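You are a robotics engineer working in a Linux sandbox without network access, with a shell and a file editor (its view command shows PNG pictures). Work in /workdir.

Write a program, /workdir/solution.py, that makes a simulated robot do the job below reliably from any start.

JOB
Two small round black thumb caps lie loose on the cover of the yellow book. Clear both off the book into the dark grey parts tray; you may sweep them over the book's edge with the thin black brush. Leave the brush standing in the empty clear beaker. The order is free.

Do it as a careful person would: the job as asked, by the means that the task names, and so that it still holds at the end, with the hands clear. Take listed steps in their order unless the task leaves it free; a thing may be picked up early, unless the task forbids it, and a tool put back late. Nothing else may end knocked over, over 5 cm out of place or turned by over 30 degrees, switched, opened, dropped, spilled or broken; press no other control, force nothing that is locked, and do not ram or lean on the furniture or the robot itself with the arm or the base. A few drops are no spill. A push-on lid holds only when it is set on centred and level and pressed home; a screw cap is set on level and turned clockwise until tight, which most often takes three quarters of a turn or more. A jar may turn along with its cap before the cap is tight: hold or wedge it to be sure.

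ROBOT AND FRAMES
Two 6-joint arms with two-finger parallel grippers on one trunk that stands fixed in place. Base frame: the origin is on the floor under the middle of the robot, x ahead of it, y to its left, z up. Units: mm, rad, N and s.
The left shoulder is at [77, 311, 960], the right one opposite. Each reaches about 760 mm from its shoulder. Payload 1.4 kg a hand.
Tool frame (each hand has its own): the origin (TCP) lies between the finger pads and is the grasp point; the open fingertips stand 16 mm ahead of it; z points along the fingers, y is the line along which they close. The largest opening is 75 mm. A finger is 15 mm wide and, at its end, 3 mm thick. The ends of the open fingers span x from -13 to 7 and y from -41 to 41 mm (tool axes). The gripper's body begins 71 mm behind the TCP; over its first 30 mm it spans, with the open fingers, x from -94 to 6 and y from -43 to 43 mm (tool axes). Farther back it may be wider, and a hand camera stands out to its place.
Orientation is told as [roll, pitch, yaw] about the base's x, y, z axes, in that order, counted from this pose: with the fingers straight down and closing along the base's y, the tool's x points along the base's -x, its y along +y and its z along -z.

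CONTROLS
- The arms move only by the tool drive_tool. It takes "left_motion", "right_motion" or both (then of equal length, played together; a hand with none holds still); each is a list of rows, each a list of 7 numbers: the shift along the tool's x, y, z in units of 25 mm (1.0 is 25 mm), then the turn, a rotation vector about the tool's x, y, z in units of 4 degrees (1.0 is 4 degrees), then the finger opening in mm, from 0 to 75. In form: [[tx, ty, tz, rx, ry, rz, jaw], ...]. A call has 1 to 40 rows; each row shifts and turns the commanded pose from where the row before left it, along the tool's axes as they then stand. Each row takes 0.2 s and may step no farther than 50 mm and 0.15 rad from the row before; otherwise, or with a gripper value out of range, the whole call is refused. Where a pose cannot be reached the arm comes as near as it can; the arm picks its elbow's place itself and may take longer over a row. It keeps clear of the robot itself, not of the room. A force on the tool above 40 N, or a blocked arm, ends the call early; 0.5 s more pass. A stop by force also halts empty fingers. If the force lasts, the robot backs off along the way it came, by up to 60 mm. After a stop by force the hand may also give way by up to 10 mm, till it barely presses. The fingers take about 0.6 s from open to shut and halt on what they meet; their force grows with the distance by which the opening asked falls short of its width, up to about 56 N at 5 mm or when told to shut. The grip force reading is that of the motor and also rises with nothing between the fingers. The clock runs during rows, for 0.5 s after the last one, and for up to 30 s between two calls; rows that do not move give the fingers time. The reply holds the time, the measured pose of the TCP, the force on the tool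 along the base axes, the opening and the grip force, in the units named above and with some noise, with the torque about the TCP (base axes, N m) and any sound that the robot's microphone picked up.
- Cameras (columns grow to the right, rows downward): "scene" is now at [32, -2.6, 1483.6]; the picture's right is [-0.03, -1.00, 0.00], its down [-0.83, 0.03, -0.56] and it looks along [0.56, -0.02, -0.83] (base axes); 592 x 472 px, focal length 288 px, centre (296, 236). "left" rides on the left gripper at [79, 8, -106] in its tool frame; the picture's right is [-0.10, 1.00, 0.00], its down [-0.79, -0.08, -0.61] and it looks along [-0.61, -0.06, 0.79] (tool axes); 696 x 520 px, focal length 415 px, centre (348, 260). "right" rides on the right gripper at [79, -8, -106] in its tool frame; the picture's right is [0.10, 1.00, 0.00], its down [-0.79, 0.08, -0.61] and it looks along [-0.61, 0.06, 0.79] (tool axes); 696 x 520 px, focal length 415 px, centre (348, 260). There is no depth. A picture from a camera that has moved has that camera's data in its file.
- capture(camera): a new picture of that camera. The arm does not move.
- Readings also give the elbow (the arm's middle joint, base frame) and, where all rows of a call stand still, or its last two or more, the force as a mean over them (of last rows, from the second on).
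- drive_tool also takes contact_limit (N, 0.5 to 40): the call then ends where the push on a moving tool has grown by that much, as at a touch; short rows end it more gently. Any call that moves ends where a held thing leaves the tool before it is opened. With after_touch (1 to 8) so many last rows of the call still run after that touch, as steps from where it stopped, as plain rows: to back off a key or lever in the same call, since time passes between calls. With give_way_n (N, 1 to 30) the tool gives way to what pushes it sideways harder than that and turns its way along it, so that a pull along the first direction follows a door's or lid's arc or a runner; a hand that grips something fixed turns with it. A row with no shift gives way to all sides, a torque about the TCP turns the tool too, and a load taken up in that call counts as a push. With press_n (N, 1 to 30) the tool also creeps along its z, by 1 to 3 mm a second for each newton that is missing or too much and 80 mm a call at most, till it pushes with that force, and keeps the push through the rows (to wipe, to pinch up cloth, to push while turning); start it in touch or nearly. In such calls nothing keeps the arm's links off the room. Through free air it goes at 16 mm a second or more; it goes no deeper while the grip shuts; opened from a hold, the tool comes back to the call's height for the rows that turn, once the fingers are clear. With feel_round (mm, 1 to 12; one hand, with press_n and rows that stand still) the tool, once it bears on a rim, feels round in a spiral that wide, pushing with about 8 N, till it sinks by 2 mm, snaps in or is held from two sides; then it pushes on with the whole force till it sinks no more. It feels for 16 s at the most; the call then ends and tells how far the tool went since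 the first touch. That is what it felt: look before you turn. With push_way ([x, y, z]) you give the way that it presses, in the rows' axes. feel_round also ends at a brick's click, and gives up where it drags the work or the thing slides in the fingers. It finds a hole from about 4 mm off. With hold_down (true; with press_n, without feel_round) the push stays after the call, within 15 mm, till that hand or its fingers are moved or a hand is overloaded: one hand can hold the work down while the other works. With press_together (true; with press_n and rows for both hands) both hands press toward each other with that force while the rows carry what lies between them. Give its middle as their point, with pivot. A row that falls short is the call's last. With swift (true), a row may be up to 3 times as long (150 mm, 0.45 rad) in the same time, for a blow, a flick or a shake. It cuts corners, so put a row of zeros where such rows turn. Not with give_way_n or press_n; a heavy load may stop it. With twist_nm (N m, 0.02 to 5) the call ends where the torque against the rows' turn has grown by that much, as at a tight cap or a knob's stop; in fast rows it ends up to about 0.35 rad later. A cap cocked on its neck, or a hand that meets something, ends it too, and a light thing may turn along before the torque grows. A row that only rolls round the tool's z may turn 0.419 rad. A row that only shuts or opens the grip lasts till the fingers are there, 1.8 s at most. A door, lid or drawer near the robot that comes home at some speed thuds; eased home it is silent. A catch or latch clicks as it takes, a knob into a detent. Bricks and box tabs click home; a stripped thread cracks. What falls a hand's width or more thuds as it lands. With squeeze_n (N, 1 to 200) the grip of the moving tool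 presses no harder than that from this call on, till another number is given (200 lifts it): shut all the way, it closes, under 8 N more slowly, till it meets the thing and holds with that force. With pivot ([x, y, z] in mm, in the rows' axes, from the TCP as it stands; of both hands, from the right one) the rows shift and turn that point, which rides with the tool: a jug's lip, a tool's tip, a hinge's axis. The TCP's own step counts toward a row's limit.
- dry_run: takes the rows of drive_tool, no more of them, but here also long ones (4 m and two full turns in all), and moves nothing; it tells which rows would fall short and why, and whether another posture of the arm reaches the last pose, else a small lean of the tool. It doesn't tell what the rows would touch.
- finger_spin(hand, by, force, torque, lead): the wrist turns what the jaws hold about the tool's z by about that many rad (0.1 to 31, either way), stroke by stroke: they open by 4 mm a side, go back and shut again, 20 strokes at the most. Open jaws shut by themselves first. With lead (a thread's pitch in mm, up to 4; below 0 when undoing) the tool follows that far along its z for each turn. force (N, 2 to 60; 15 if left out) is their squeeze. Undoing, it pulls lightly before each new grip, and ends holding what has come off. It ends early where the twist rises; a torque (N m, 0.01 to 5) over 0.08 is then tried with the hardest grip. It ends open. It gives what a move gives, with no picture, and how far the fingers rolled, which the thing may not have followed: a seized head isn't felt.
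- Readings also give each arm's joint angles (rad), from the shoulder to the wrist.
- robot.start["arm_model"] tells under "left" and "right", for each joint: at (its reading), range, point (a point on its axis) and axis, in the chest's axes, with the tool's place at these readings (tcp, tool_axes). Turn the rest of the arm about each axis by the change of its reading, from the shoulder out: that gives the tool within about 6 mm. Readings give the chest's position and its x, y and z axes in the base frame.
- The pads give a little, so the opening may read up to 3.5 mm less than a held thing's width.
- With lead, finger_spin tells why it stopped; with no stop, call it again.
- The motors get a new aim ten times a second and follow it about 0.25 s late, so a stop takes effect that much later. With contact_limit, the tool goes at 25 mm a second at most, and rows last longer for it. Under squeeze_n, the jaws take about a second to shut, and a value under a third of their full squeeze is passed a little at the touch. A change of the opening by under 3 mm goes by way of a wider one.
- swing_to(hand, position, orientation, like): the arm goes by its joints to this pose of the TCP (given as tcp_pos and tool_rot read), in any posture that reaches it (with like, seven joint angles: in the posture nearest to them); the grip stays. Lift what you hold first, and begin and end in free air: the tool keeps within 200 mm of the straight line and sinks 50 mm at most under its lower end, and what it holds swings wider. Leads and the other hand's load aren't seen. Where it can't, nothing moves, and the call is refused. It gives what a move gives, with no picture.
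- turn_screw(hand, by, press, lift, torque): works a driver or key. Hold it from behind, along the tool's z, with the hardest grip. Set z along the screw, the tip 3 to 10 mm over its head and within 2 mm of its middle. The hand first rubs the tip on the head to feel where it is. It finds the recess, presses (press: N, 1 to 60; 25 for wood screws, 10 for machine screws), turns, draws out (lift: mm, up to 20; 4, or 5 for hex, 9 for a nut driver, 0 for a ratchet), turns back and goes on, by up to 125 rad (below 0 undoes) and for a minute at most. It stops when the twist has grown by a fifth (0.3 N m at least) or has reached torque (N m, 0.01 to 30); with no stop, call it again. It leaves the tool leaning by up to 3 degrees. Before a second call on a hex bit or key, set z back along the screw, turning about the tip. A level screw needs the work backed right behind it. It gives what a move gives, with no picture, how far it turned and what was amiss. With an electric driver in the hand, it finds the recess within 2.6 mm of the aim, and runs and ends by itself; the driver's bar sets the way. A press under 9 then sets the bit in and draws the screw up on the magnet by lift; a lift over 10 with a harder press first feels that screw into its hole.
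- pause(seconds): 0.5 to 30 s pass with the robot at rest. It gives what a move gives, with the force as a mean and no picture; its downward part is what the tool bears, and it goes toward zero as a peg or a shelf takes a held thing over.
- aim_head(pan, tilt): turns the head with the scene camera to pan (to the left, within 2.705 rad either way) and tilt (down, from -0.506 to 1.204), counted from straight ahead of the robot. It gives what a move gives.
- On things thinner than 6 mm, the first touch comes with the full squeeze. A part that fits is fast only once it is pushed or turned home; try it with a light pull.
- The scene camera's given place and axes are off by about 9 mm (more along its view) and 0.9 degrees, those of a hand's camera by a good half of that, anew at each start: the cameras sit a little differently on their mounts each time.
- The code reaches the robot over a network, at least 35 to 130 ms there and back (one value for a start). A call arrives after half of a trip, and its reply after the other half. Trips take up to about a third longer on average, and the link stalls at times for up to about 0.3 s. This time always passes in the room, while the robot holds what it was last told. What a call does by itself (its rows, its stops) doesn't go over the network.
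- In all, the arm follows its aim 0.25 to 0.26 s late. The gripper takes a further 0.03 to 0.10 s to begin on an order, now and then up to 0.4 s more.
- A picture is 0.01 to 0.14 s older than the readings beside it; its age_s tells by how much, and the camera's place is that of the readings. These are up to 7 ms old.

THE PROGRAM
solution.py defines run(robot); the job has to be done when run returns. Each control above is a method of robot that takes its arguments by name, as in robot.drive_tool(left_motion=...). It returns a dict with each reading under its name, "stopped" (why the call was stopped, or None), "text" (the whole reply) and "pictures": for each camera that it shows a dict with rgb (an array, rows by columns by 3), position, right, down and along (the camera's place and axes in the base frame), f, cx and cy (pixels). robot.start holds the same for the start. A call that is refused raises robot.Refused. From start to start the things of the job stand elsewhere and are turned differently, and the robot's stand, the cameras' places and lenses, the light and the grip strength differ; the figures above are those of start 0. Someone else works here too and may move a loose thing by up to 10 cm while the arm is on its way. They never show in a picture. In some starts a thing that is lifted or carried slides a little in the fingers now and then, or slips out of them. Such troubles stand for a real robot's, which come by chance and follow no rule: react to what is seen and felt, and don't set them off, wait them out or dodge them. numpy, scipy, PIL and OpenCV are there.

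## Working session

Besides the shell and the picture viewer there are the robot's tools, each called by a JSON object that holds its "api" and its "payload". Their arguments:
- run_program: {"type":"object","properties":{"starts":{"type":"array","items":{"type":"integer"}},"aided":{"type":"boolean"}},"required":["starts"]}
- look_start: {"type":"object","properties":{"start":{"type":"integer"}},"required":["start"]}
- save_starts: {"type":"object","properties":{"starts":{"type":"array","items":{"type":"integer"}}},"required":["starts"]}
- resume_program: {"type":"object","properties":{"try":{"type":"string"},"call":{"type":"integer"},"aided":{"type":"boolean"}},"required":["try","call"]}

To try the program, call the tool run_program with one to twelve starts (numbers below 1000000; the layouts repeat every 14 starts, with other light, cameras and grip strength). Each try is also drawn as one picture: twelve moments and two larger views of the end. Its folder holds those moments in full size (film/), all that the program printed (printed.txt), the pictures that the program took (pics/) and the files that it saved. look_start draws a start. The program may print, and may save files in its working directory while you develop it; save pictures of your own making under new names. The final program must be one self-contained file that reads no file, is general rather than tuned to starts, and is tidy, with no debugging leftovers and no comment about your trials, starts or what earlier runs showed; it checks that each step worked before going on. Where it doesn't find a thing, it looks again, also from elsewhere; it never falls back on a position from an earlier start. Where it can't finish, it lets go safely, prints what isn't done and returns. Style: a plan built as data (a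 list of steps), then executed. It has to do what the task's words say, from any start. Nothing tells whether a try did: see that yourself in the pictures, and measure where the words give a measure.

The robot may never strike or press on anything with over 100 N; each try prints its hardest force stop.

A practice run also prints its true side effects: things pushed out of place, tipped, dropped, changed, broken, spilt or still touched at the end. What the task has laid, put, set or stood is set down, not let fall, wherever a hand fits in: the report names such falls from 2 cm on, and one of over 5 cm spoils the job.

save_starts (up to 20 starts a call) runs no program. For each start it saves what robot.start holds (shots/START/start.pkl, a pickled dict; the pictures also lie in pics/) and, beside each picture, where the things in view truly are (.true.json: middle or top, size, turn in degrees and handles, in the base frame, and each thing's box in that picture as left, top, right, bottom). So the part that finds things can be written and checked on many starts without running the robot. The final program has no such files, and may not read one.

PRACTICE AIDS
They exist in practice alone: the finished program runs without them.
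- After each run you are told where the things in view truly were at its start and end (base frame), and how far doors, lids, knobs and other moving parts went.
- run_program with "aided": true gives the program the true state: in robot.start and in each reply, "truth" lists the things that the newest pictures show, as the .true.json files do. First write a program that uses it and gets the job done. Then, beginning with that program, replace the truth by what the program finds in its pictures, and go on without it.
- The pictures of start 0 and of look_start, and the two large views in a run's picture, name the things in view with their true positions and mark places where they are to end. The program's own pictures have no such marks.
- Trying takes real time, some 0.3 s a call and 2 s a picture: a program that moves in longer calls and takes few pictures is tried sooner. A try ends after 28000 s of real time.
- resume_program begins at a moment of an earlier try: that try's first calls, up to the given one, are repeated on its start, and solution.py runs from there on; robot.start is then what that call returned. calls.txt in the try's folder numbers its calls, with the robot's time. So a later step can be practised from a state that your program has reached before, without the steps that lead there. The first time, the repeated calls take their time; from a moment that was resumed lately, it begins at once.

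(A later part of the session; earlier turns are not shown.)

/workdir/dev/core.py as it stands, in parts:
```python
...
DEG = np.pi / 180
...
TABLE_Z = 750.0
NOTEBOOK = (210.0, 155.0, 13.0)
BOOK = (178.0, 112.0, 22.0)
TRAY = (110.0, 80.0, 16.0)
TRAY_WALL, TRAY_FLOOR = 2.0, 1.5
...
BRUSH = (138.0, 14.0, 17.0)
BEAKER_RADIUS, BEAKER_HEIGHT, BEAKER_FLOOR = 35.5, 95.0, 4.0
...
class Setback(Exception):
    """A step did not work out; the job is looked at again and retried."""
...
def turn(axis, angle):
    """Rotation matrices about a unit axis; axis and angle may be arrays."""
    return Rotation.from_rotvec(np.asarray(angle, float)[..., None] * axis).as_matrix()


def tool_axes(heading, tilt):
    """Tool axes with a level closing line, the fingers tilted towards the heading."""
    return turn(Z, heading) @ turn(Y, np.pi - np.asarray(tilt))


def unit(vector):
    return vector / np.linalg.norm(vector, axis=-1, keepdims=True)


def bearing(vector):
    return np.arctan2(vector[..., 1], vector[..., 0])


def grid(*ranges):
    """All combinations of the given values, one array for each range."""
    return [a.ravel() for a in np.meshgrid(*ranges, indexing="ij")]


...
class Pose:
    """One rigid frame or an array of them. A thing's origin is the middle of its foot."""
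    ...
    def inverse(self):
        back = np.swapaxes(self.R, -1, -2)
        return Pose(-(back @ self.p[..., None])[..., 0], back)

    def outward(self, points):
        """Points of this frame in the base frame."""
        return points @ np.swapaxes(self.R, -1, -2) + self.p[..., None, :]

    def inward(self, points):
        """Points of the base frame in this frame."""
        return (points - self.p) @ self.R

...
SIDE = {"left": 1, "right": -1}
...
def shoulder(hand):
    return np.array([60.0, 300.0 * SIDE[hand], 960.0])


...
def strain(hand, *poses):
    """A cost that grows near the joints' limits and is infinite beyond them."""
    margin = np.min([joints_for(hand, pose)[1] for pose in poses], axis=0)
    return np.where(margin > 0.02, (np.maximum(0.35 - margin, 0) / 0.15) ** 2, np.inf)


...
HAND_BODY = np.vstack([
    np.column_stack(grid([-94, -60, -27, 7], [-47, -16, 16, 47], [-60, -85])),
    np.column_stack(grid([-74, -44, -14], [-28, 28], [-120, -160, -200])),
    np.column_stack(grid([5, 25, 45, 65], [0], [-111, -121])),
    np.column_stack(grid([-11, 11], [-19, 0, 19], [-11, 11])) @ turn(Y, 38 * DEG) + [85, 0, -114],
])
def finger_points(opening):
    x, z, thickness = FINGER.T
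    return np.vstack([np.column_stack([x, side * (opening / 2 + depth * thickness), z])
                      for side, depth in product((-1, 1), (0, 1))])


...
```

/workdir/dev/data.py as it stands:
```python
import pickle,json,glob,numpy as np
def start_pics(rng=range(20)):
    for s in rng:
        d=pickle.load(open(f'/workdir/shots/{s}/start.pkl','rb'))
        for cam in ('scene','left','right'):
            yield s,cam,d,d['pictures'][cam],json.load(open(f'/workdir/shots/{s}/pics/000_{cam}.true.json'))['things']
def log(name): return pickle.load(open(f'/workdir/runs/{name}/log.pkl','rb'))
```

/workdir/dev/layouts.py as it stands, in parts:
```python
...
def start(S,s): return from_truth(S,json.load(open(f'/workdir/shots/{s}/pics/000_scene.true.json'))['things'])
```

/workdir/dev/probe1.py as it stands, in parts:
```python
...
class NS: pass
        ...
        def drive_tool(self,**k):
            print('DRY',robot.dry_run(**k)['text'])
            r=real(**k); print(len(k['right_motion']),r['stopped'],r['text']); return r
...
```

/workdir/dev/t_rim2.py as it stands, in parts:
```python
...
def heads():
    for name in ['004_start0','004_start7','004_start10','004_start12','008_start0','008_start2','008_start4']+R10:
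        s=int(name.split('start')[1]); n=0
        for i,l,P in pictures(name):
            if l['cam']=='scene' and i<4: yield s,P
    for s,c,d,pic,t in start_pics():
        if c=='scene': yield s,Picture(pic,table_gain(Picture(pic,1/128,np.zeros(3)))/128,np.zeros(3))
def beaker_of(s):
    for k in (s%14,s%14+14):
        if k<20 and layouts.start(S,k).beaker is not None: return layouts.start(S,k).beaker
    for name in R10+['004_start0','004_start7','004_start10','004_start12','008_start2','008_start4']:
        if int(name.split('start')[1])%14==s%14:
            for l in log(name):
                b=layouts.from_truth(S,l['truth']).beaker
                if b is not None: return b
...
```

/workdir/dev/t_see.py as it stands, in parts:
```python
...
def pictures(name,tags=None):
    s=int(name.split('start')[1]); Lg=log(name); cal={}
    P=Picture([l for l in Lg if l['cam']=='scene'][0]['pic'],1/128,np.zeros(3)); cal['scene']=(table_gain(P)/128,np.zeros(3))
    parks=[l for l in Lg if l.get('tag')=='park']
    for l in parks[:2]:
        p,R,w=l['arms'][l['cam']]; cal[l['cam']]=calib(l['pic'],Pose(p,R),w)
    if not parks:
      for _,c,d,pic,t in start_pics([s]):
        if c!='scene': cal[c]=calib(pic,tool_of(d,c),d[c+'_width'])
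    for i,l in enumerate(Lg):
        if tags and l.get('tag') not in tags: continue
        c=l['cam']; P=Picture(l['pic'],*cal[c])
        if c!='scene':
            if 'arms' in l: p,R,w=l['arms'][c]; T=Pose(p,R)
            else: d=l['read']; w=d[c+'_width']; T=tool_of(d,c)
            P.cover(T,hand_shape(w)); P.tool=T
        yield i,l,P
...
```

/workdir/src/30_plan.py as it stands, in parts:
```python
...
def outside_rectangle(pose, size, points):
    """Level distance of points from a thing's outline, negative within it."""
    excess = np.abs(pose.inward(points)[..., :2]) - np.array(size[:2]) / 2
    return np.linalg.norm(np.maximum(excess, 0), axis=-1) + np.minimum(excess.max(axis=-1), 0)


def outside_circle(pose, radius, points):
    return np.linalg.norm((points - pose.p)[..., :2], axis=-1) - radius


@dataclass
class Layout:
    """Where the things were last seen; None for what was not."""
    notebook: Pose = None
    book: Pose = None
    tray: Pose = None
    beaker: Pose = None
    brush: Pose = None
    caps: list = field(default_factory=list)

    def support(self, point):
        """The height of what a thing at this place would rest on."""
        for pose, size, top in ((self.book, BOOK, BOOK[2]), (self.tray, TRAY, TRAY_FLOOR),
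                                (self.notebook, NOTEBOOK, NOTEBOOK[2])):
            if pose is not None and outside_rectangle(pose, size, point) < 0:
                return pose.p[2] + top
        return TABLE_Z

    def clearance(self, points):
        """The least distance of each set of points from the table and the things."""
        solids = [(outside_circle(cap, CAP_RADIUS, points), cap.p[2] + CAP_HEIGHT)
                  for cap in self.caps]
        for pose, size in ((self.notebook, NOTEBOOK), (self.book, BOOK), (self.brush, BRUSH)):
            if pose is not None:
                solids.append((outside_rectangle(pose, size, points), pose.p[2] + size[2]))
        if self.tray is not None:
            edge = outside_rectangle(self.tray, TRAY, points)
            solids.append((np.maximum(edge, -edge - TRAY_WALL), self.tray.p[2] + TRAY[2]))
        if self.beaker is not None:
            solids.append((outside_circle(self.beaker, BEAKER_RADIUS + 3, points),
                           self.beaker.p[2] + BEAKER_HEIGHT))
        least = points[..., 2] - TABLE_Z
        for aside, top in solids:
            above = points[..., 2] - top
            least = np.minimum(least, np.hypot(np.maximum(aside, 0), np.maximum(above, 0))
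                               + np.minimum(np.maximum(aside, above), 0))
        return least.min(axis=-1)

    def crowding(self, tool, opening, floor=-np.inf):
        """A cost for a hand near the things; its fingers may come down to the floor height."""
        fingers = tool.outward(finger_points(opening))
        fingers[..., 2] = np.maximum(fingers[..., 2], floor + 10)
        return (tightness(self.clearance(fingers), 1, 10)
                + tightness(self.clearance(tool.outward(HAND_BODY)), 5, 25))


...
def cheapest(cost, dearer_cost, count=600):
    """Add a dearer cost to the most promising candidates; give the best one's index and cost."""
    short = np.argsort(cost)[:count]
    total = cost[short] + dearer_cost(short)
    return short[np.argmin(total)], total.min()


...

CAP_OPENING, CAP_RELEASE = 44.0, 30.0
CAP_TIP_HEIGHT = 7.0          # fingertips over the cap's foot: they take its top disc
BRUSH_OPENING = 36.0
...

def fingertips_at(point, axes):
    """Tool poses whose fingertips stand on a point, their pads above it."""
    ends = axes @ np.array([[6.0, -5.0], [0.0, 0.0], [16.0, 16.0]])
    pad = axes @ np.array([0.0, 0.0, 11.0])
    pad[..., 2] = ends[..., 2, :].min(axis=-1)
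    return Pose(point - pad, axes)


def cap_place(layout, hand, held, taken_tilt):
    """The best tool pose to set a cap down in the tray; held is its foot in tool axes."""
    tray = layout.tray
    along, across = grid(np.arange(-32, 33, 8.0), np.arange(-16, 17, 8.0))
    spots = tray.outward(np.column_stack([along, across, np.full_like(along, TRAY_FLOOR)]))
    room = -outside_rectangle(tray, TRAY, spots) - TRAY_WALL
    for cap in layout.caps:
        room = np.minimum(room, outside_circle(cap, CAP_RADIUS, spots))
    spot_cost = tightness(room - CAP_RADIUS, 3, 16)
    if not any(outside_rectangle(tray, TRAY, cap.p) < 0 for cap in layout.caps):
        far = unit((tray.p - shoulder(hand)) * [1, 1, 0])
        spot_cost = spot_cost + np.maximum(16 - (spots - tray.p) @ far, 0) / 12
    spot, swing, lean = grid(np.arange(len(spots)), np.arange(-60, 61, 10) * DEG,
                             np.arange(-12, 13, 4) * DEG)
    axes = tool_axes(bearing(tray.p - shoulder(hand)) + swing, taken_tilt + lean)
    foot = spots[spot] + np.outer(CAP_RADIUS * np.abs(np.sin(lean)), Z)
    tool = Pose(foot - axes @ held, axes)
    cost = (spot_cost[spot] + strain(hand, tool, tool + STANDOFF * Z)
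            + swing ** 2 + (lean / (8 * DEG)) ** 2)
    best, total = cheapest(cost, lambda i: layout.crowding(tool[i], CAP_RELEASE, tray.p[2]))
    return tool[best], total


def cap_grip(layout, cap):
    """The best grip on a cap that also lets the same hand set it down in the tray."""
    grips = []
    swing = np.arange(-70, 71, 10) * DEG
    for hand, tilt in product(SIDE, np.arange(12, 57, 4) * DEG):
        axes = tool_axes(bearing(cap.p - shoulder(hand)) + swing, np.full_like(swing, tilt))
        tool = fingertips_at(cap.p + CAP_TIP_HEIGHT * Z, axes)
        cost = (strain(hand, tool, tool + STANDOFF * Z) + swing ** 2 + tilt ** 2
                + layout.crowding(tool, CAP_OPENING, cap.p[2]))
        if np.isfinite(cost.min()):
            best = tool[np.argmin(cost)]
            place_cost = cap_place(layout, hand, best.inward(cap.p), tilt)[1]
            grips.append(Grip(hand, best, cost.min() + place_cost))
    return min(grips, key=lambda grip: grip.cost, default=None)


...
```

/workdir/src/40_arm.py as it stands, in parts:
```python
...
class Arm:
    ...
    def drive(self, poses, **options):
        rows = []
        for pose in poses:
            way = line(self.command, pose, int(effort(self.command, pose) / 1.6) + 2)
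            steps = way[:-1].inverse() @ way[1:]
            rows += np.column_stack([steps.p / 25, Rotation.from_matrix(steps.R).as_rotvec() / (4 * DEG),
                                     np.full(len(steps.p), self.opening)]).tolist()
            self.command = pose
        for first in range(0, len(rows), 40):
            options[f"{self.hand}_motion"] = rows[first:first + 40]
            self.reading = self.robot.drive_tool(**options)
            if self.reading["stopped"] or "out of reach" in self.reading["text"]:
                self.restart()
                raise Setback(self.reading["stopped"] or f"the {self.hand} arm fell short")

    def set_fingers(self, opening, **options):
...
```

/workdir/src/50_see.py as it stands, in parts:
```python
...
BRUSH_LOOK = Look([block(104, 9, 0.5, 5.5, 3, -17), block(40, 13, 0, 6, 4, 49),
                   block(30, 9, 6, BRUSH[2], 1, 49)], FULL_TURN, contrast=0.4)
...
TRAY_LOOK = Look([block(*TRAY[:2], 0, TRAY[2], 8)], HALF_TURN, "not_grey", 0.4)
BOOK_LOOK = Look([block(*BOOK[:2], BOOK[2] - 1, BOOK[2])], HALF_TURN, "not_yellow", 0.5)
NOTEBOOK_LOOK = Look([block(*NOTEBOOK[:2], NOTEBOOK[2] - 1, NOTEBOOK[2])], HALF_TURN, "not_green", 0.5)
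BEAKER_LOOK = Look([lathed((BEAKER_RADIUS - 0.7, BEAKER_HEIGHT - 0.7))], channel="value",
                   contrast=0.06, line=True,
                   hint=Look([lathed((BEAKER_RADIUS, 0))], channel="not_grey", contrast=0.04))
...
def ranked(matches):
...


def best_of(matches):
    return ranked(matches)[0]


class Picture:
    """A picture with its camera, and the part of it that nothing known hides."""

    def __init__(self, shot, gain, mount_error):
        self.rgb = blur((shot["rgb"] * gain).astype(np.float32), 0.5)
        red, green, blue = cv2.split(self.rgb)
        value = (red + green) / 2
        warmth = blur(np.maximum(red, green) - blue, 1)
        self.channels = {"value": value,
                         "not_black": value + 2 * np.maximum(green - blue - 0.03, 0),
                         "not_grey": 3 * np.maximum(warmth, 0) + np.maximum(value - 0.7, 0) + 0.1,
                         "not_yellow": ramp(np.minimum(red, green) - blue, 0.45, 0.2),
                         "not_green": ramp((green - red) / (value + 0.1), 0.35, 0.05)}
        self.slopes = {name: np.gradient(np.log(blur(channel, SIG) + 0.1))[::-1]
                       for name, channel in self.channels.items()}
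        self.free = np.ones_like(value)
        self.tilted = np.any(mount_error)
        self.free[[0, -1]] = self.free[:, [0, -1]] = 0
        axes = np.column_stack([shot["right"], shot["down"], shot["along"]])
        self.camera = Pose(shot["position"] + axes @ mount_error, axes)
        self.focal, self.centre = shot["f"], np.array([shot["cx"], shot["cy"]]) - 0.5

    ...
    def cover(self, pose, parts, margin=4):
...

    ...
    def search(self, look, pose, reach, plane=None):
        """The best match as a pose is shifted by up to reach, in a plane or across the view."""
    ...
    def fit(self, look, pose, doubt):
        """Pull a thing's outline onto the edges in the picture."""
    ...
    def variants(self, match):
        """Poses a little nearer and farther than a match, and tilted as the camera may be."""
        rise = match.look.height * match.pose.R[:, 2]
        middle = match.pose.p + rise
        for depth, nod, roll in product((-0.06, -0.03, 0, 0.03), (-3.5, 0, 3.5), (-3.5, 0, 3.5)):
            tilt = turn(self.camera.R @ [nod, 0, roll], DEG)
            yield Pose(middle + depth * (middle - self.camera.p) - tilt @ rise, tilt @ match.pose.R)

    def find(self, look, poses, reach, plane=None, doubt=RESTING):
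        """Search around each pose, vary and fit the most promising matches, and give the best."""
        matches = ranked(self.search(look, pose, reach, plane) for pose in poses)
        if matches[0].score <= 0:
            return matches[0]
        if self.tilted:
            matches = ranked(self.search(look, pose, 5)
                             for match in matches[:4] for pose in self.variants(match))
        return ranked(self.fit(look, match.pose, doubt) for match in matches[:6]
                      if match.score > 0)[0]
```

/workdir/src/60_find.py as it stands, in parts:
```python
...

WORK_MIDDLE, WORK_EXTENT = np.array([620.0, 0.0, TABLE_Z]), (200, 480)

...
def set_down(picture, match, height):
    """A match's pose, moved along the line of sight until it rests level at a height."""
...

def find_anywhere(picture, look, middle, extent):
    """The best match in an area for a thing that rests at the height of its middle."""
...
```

```bash
cd /workdir && ./py - <<'E'
s=open('src/30_plan.py').read()
a=s.index('@dataclass\nclass Layout'); b=s.index('    def clearance')
s=s[:a]+'''@dataclass
class Layout:
    """Where the things were last seen; None for what was not."""
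    notebook: Pose = None
    book: Pose = None
    tray: Pose = None
    beaker: Pose = None
    brush: Pose = None
    caps: list = field(default_factory=list)
    table: float = TABLE_Z
    beaker_filled: bool = False

    def shifted(self, shift):
        """The same layout as an arm reads it whose readings are off by a shift."""
        moved = {name: pose + shift for name, pose in vars(self).items() if isinstance(pose, Pose)}
        return replace(self, caps=[cap + shift for cap in self.caps], table=self.table + shift[2],
                       **moved)

    def in_tray(self, cap):
        return outside_rectangle(self.tray, TRAY, cap.p) < -3

    def support(self, point, margin=0):
        """The height of what a thing at this place would rest on."""
        for pose, size, top in ((self.book, BOOK, BOOK[2]), (self.tray, TRAY, TRAY_FLOOR),
                                (self.notebook, NOTEBOOK, NOTEBOOK[2])):
            if pose is not None and outside_rectangle(pose, size, point) < margin:
                return pose.p[2] + top
        return self.table

'''+s[b:]
s=s.replace('''            solids.append((outside_circle(self.beaker, BEAKER_RADIUS + 3, points),
                           self.beaker.p[2] + BEAKER_HEIGHT))
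        least = points[..., 2] - TABLE_Z
''','''            extra = 30 * self.beaker_filled
            solids.append((outside_circle(self.beaker, BEAKER_RADIUS + 3 + extra / 2, points),
                           self.beaker.p[2] + BEAKER_HEIGHT + extra))
        least = points[..., 2] - self.table
''')
a=s.index('CAP_OPENING, CAP_RELEASE'); b=s.index('def fingertips_at')
s=s[:a]+'''CAP_OPENING, CAP_RELEASE, BRUSH_OPENING = 44.0, 31.0, 36.0
CAP_TIP_HEIGHT = 8.5          # fingertips over an upright cap's foot: they take its top disc
BRUSH_HOLD = 48.0             # from the brush's middle to the fingers
STANDOFF = 50.0


@dataclass
class Grip:
    """A way to take a thing: the hand, its pose and what speaks against it."""
    hand: str
    tool: Pose
    thing: Pose
    cost: float


def best_grip(grips, name):
    grip = min(grips, key=lambda grip: grip.cost, default=None)
    if grip is None or not np.isfinite(grip.cost):
        raise Setback(f"no hand can take the {name} to its place")
    return grip


'''+s[b:]
s=s.replace("if not any(outside_rectangle(tray, TRAY, cap.p) < 0 for cap in layout.caps):","if not any(map(layout.in_tray, layout.caps)):")
a=s.index('def cap_grip(')
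s=s[:a]+'''def cap_grips(layout, cap):
    """Grips on a cap, rated also by how well the same hand can set it down in the tray."""
    layout = replace(layout, caps=[other for other in layout.caps if other is not cap])
    swing = np.arange(-70, 71, 10) * DEG
    for hand, tilt in product(SIDE, np.arange(12, 57, 4) * DEG):
        axes = tool_axes(bearing(cap.p - shoulder(hand)) + swing, np.full_like(swing, tilt))
        tool = fingertips_at(cap.p + CAP_TIP_HEIGHT * Z, axes)
        cost = (strain(hand, tool, tool + STANDOFF * Z) + swing ** 2 + tilt ** 2
                + layout.crowding(tool, CAP_OPENING, cap.p[2]))
        if np.isfinite(cost.min()):
            best = tool[np.argmin(cost)]
            yield Grip(hand, best, cap,
                       cost.min() + cap_place(layout, hand, best.inward(cap.p), tilt)[1])


def tray_lookout(layout, hand, place):
    """A tool pose over a place in the tray, drawn back so that the camera sees the whole tray."""
    back = np.arange(0, 81, 10.0)
    shifts = STANDOFF * Z - np.outer(back, unit(place.R[:, 2] * [1, 1, 0] - place.R[:, 0] * [1, 1, 0]))
    tool = Pose(place.p + shifts, np.tile(place.R, (len(back), 1, 1)))
    corners = layout.tray.outward(np.column_stack(grid([-1, 1], [-1, 1], [1])) * TRAY / 2)
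    unseen = np.maximum(place.inward(corners)[:, 0].max() - shifts @ place.R[:, 0] - 55, 0)
    return tool[np.argmin((unseen / 15) ** 2 + back / 100 + strain(hand, tool)
                          + layout.crowding(tool, CAP_RELEASE))]


def brush_tip(held):
    """The end of a held brush that is far from the fingers, and the way to it, in tool axes."""
    way = held.R[:, 0] * np.sign(held.p @ held.R[:, 0])
    return held.p + BRUSH[0] / 2 * way + 3 * held.R[:, 2], way


def brush_place(layout, hand, held):
    """Tool poses over and in the beaker for a brush whose pose is given in tool axes."""
    tip, way = brush_tip(held)
    lean, towards, spin = grid(np.array([4, 10, 16, 22]) * DEG, np.arange(0, 360, 30) * DEG,
                               np.arange(0, 360, 10) * DEG)
    slant = turn(turn(Z, towards) @ X, lean)
    axes = slant @ turn(Z, spin) @ turn(Y, np.pi - np.arctan2(way[0], way[2]))
    down = axes @ way
    depth = BEAKER_HEIGHT - BEAKER_FLOOR
    inside = Pose(layout.beaker.p + BEAKER_FLOOR * Z + depth / 2 * (down / -down[:, 2:] + Z)
                  - axes @ tip, axes)
    over = Pose(layout.beaker.p + (BEAKER_HEIGHT + 30) * Z - axes @ tip, axes)
    cost = strain(hand, inside, over) + (lean / (14 * DEG)) ** 2
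    best, total = cheapest(cost, lambda i: layout.crowding(inside[i], BRUSH_OPENING), 150)
    return over[best], inside[best], total


def brush_grips(layout):
    """Grips near an end of the lying brush; those that stand it bristles up are preferred."""
    brush, layout = layout.brush, replace(layout, brush=None)
    for hand, end, facing, tilt in product(SIDE, (-1, 1), (-1, 1), np.arange(-15, 46, 5) * DEG):
        way = end * brush.R[:, 0]
        tool = fingertips_at(brush.p + BRUSH_HOLD * way, tool_axes(bearing(facing * way), tilt))
        cost = (strain(hand, tool, tool + STANDOFF * Z) + 1 - end
                + layout.crowding(tool, BRUSH_OPENING, brush.p[2]))
        if np.isfinite(cost):
            yield Grip(hand, tool, brush, cost + brush_place(layout, hand, tool.inverse() @ brush)[2])


'''
open('src/30_plan.py','w').write(s)

s=open('src/40_arm.py').read()
s=s.replace('''            self.reading = self.robot.drive_tool(**options)
''','''            try:
                self.reading = self.robot.drive_tool(**options)
            except self.robot.Refused as refusal:
                raise Setback(str(refusal)) from refusal
''')
open('src/40_arm.py','w').write(s)
E
sed -n '/def drive/,/def set_fingers/p' src/40_arm.py; grep -rn "commanded\|command" start0/*.txt 2>/dev/null | head; ls start0 runs/010_start20; cat src/60_find.py | sed -n '/def set_down/,$p'
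```

```text
    def drive(self, poses, **options):
        rows = []
        for pose in poses:
            way = line(self.command, pose, int(effort(self.command, pose) / 1.6) + 2)
            steps = way[:-1].inverse() @ way[1:]
            rows += np.column_stack([steps.p / 25, Rotation.from_matrix(steps.R).as_rotvec() / (4 * DEG),
                                     np.full(len(steps.p), self.opening)]).tolist()
            self.command = pose
        for first in range(0, len(rows), 40):
            options[f"{self.hand}_motion"] = rows[first:first + 40]
            try:
                self.reading = self.robot.drive_tool(**options)
            except self.robot.Refused as refusal:
                raise Setback(str(refusal)) from refusal
            if self.reading["stopped"] or "out of reach" in self.reading["text"]:
                self.restart()
                raise Setback(self.reading["stopped"] or f"the {self.hand} arm fell short")

    def set_fingers(self, opening, **options):
runs/010_start20:
calls.txt
film
film.png
log.pkl
pics
printed.txt
solution.py

start0:
pics
def set_down(picture, match, height):
    """A match's pose, moved along the line of sight until it rests level at a height."""
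    rise, pose = match.look.height, match.pose
    return Pose(picture.at_height(pose.p + rise * pose.R[:, 2], height + rise) - rise * Z,
                pose.R).levelled()


def find_anywhere(picture, look, middle, extent):
    """The best match in an area for a thing that rests at the height of its middle."""
    tile = np.linalg.norm(middle - picture.camera.p) / 4
    counts = np.ceil(2 * np.array(extent) / tile)
    steps = [(np.arange(n) * 2 + 1 - n) * e / n for n, e in zip(counts, extent)]
    poses = [Pose(middle + [x, y, 0], turn(Z, yaw)) for x, y, yaw in product(*steps, look.yaws)]
    return picture.find(look, poses, max(extent / counts), plane=(X, Y))


def find_near(picture, look, pose, reach, yaws=(0.0,)):
    """The best match for a thing within reach of a pose, turned by one of the yaws."""
    away = 0.05 * (pose.p + look.height * pose.R[:, 2] - picture.camera.p)
    count = round(reach / np.linalg.norm(away))
    poses = [Pose(pose.p + step * away, pose.R @ turn(Z, yaw))
             for step, yaw in product(range(-count, count + 1), yaws)]
    return picture.find(look, poses, reach)


def find_caps(picture, find):
    """Matches for up to two caps, however they lie; find gives the best match for a look."""
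    caps = []
    for look in CAP_LOOKS:
        while len(caps) < 2 and (match := find(look)).score > 0.55:
            picture.cover(match.pose, look.parts, 1)
            caps.append(match)
    return caps


def find_tray(picture, tray, reach):
    """The best match for the tray near its known pose; the book may hide a part of it."""
    free = picture.free
    picture.free = free * cv2.erode(picture.channels["not_yellow"], np.ones((9, 9)))
    match = find_near(picture, TRAY_LOOK, tray, reach, np.array([-5, 0, 5]) * DEG)
    picture.free = free
    return match
```

```bash
cd /workdir && ./py - <<'E'
from t_see import *
for n in ('008_start0','008_start4'):
    for l in log(n):
        if l['tag'] in('over',):
            A={h:Pose(p,R).outward(np.vstack([finger_points(w),HAND_BODY])) for h,(p,R,w) in l['arms'].items()}
            d=np.linalg.norm(A['left'][:,None]-A['right'],axis=2); print(n,d.min(),[(p,R[:,2]) for p,R,w in l['arms'].values()])
E
grep -n -i "meet" runs/008_start*/calls.txt | cut -c1-400 | head -5; cat > dev/t_head.py <<'E'
from t_rim2 import *
rows=[]
for k,(s,P) in enumerate(heads()):
    if k>25 or k%2!=int(sys.argv[1]): continue
    L=layouts.start(S,s%14); L.beaker=beaker_of(s); t=time.time(); row=[]
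    for nm,look,area,T in (('bo',BOOK_LOOK,(WORK_MIDDLE+13*Z,WORK_EXTENT),L.book),('tr',TRAY_LOOK,(L.book.p,(200,200)),L.tray),('no',NOTEBOOK_LOOK,(L.book.p-13*Z,(60,60)),L.notebook),('br',BRUSH_LOOK,(WORK_MIDDLE,WORK_EXTENT),L.brush),('be',BEAKER_LOOK,(WORK_MIDDLE,WORK_EXTENT),L.beaker)):
        if nm=='bo': free=P.free.copy()
        if nm=='br': P.free=free
        m=find_anywhere(P,look,*area); r=set_down(P,m,area[0][2]); sc2=0
        if nm!='no': P.cover(m.pose,look.parts,1)
        if nm in('bo','tr','br','be'): sc2=find_anywhere(P,look,*area).score
        T=T or r
        row.append((np.linalg.norm(r.p-T.p),m.score,sc2))
    rows.append(row)
A=np.array(rows); np.set_printoptions(precision=2)
for i,n in enumerate('book tray note brush beaker'.split()): print(n,'err',np.sort(A[:,i,0])[-3:],'true',np.sort(A[:,i,1])[:4],'false',np.sort(A[:,i,2])[-4:],'%.0f'%(time.time()-t))
E
./py - <<'E'
s=open('/workdir/src/50_see.py').read()
s=s.replace("def __init__(self, shot, gain, mount_error):","def __init__(self, shot, gain, mount_error, wobble=0.0):").replace("        self.tilted = np.any(mount_error)\n","        self.wobble = wobble      # how far the camera may be tilted from its given axes\n")
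s=s.replace('''        for depth, nod, roll in product((-0.06, -0.03, 0, 0.03), (-3.5, 0, 3.5), (-3.5, 0, 3.5)):
            tilt = turn(self.camera.R @ [nod, 0, roll], DEG)
''','''        angles = {-self.wobble, 0.0, self.wobble}
        for depth, nod, roll in product((-0.06, -0.03, 0, 0.03), angles, angles):
            tilt = turn(self.camera.R @ [nod, 0, roll], 1)
''')
s=s.replace('''        if self.tilted:
            matches = ranked(self.search(look, pose, 5)
                             for match in matches[:4] for pose in self.variants(match))
        return ranked(self.fit(look, match.pose, doubt) for match in matches[:6]
                      if match.score > 0)[0]
''','''        matches = ranked(self.search(look, pose, 5)
                         for match in matches[:4] for pose in self.variants(match))
        return best_of(self.fit(look, match.pose, doubt) for match in matches[:6] if match.score > 0)
''')
open('/workdir/src/50_see.py','w').write(s)
s=open('/workdir/src/60_find.py').read()
s=s.replace("np.array([620.0, 0.0, TABLE_Z]), (200, 480)","np.array([610.0, 0.0, TABLE_Z]), (190, 460)")
open('/workdir/src/60_find.py','w').write(s)
s=open('/workdir/dev/t_see.py').read()
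s=s.replace("Picture(l['pic'],*cal[c])","Picture(l['pic'],*cal[c],0 if c=='scene' else 3.5*DEG)")
open('/workdir/dev/t_see.py','w').write(s)
E
./mk; (./py dev/t_head.py 0 > /tmp/a0 & ./py dev/t_head.py 1 > /tmp/a1; wait); sort /tmp/a0 /tmp/a1
```

```text
008_start0 3.8128045479472297 [(array([611. ,  78.3, 911.5]), array([ 0.4, -0.6, -0.7])), (array([633.7,  30.3, 852.6]), array([ 0.8,  0.2, -0.5]))]
008_start4 6.778515559456541 [(array([594.6,  76.4, 898.3]), array([ 0.3, -0.7, -0.7])), (array([590.4, -13. , 846.9]), array([ 0.7,  0.4, -0.6]))]
beaker err [14.72 15.91 22.09] true [0.47 0.53 0.54 0.55] false [0.28 0.3  0.3  0.35] 12
beaker err [18.09 18.48 19.2 ] true [0.35 0.58 0.59 0.6 ] false [0.27 0.28 0.29 0.31] 11
book err [16.23 19.98 22.33] true [0.72 0.78 0.79 0.79] false [0.3  0.3  0.32 0.36] 12
book err [20.82 22.74 24.1 ] true [0.77 0.79 0.83 0.84] false [0.3  0.31 0.32 0.37] 11
brush err [16.21 16.72 18.36] true [0.82 0.83 0.84 0.84] false [0.54 0.54 0.55 0.56] 12
brush err [17.58 19.31 21.71] true [0.85 0.85 0.85 0.85] false [0.52 0.54 0.54 0.55] 11
note err [16.93 19.3  26.54] true [0.24 0.25 0.26 0.26] false [0. 0. 0. 0.] 11
note err [21.53 23.33 24.1 ] true [0.21 0.23 0.23 0.24] false [0. 0. 0. 0.] 12
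tray err [17.99 18.26 23.19] true [0.7  0.72 0.76 0.78] false [0.5  0.52 0.52 0.52] 11
tray err [19.67 19.85 20.96] true [0.76 0.76 0.77 0.78] false [0.51 0.51 0.51 0.51] 12
```

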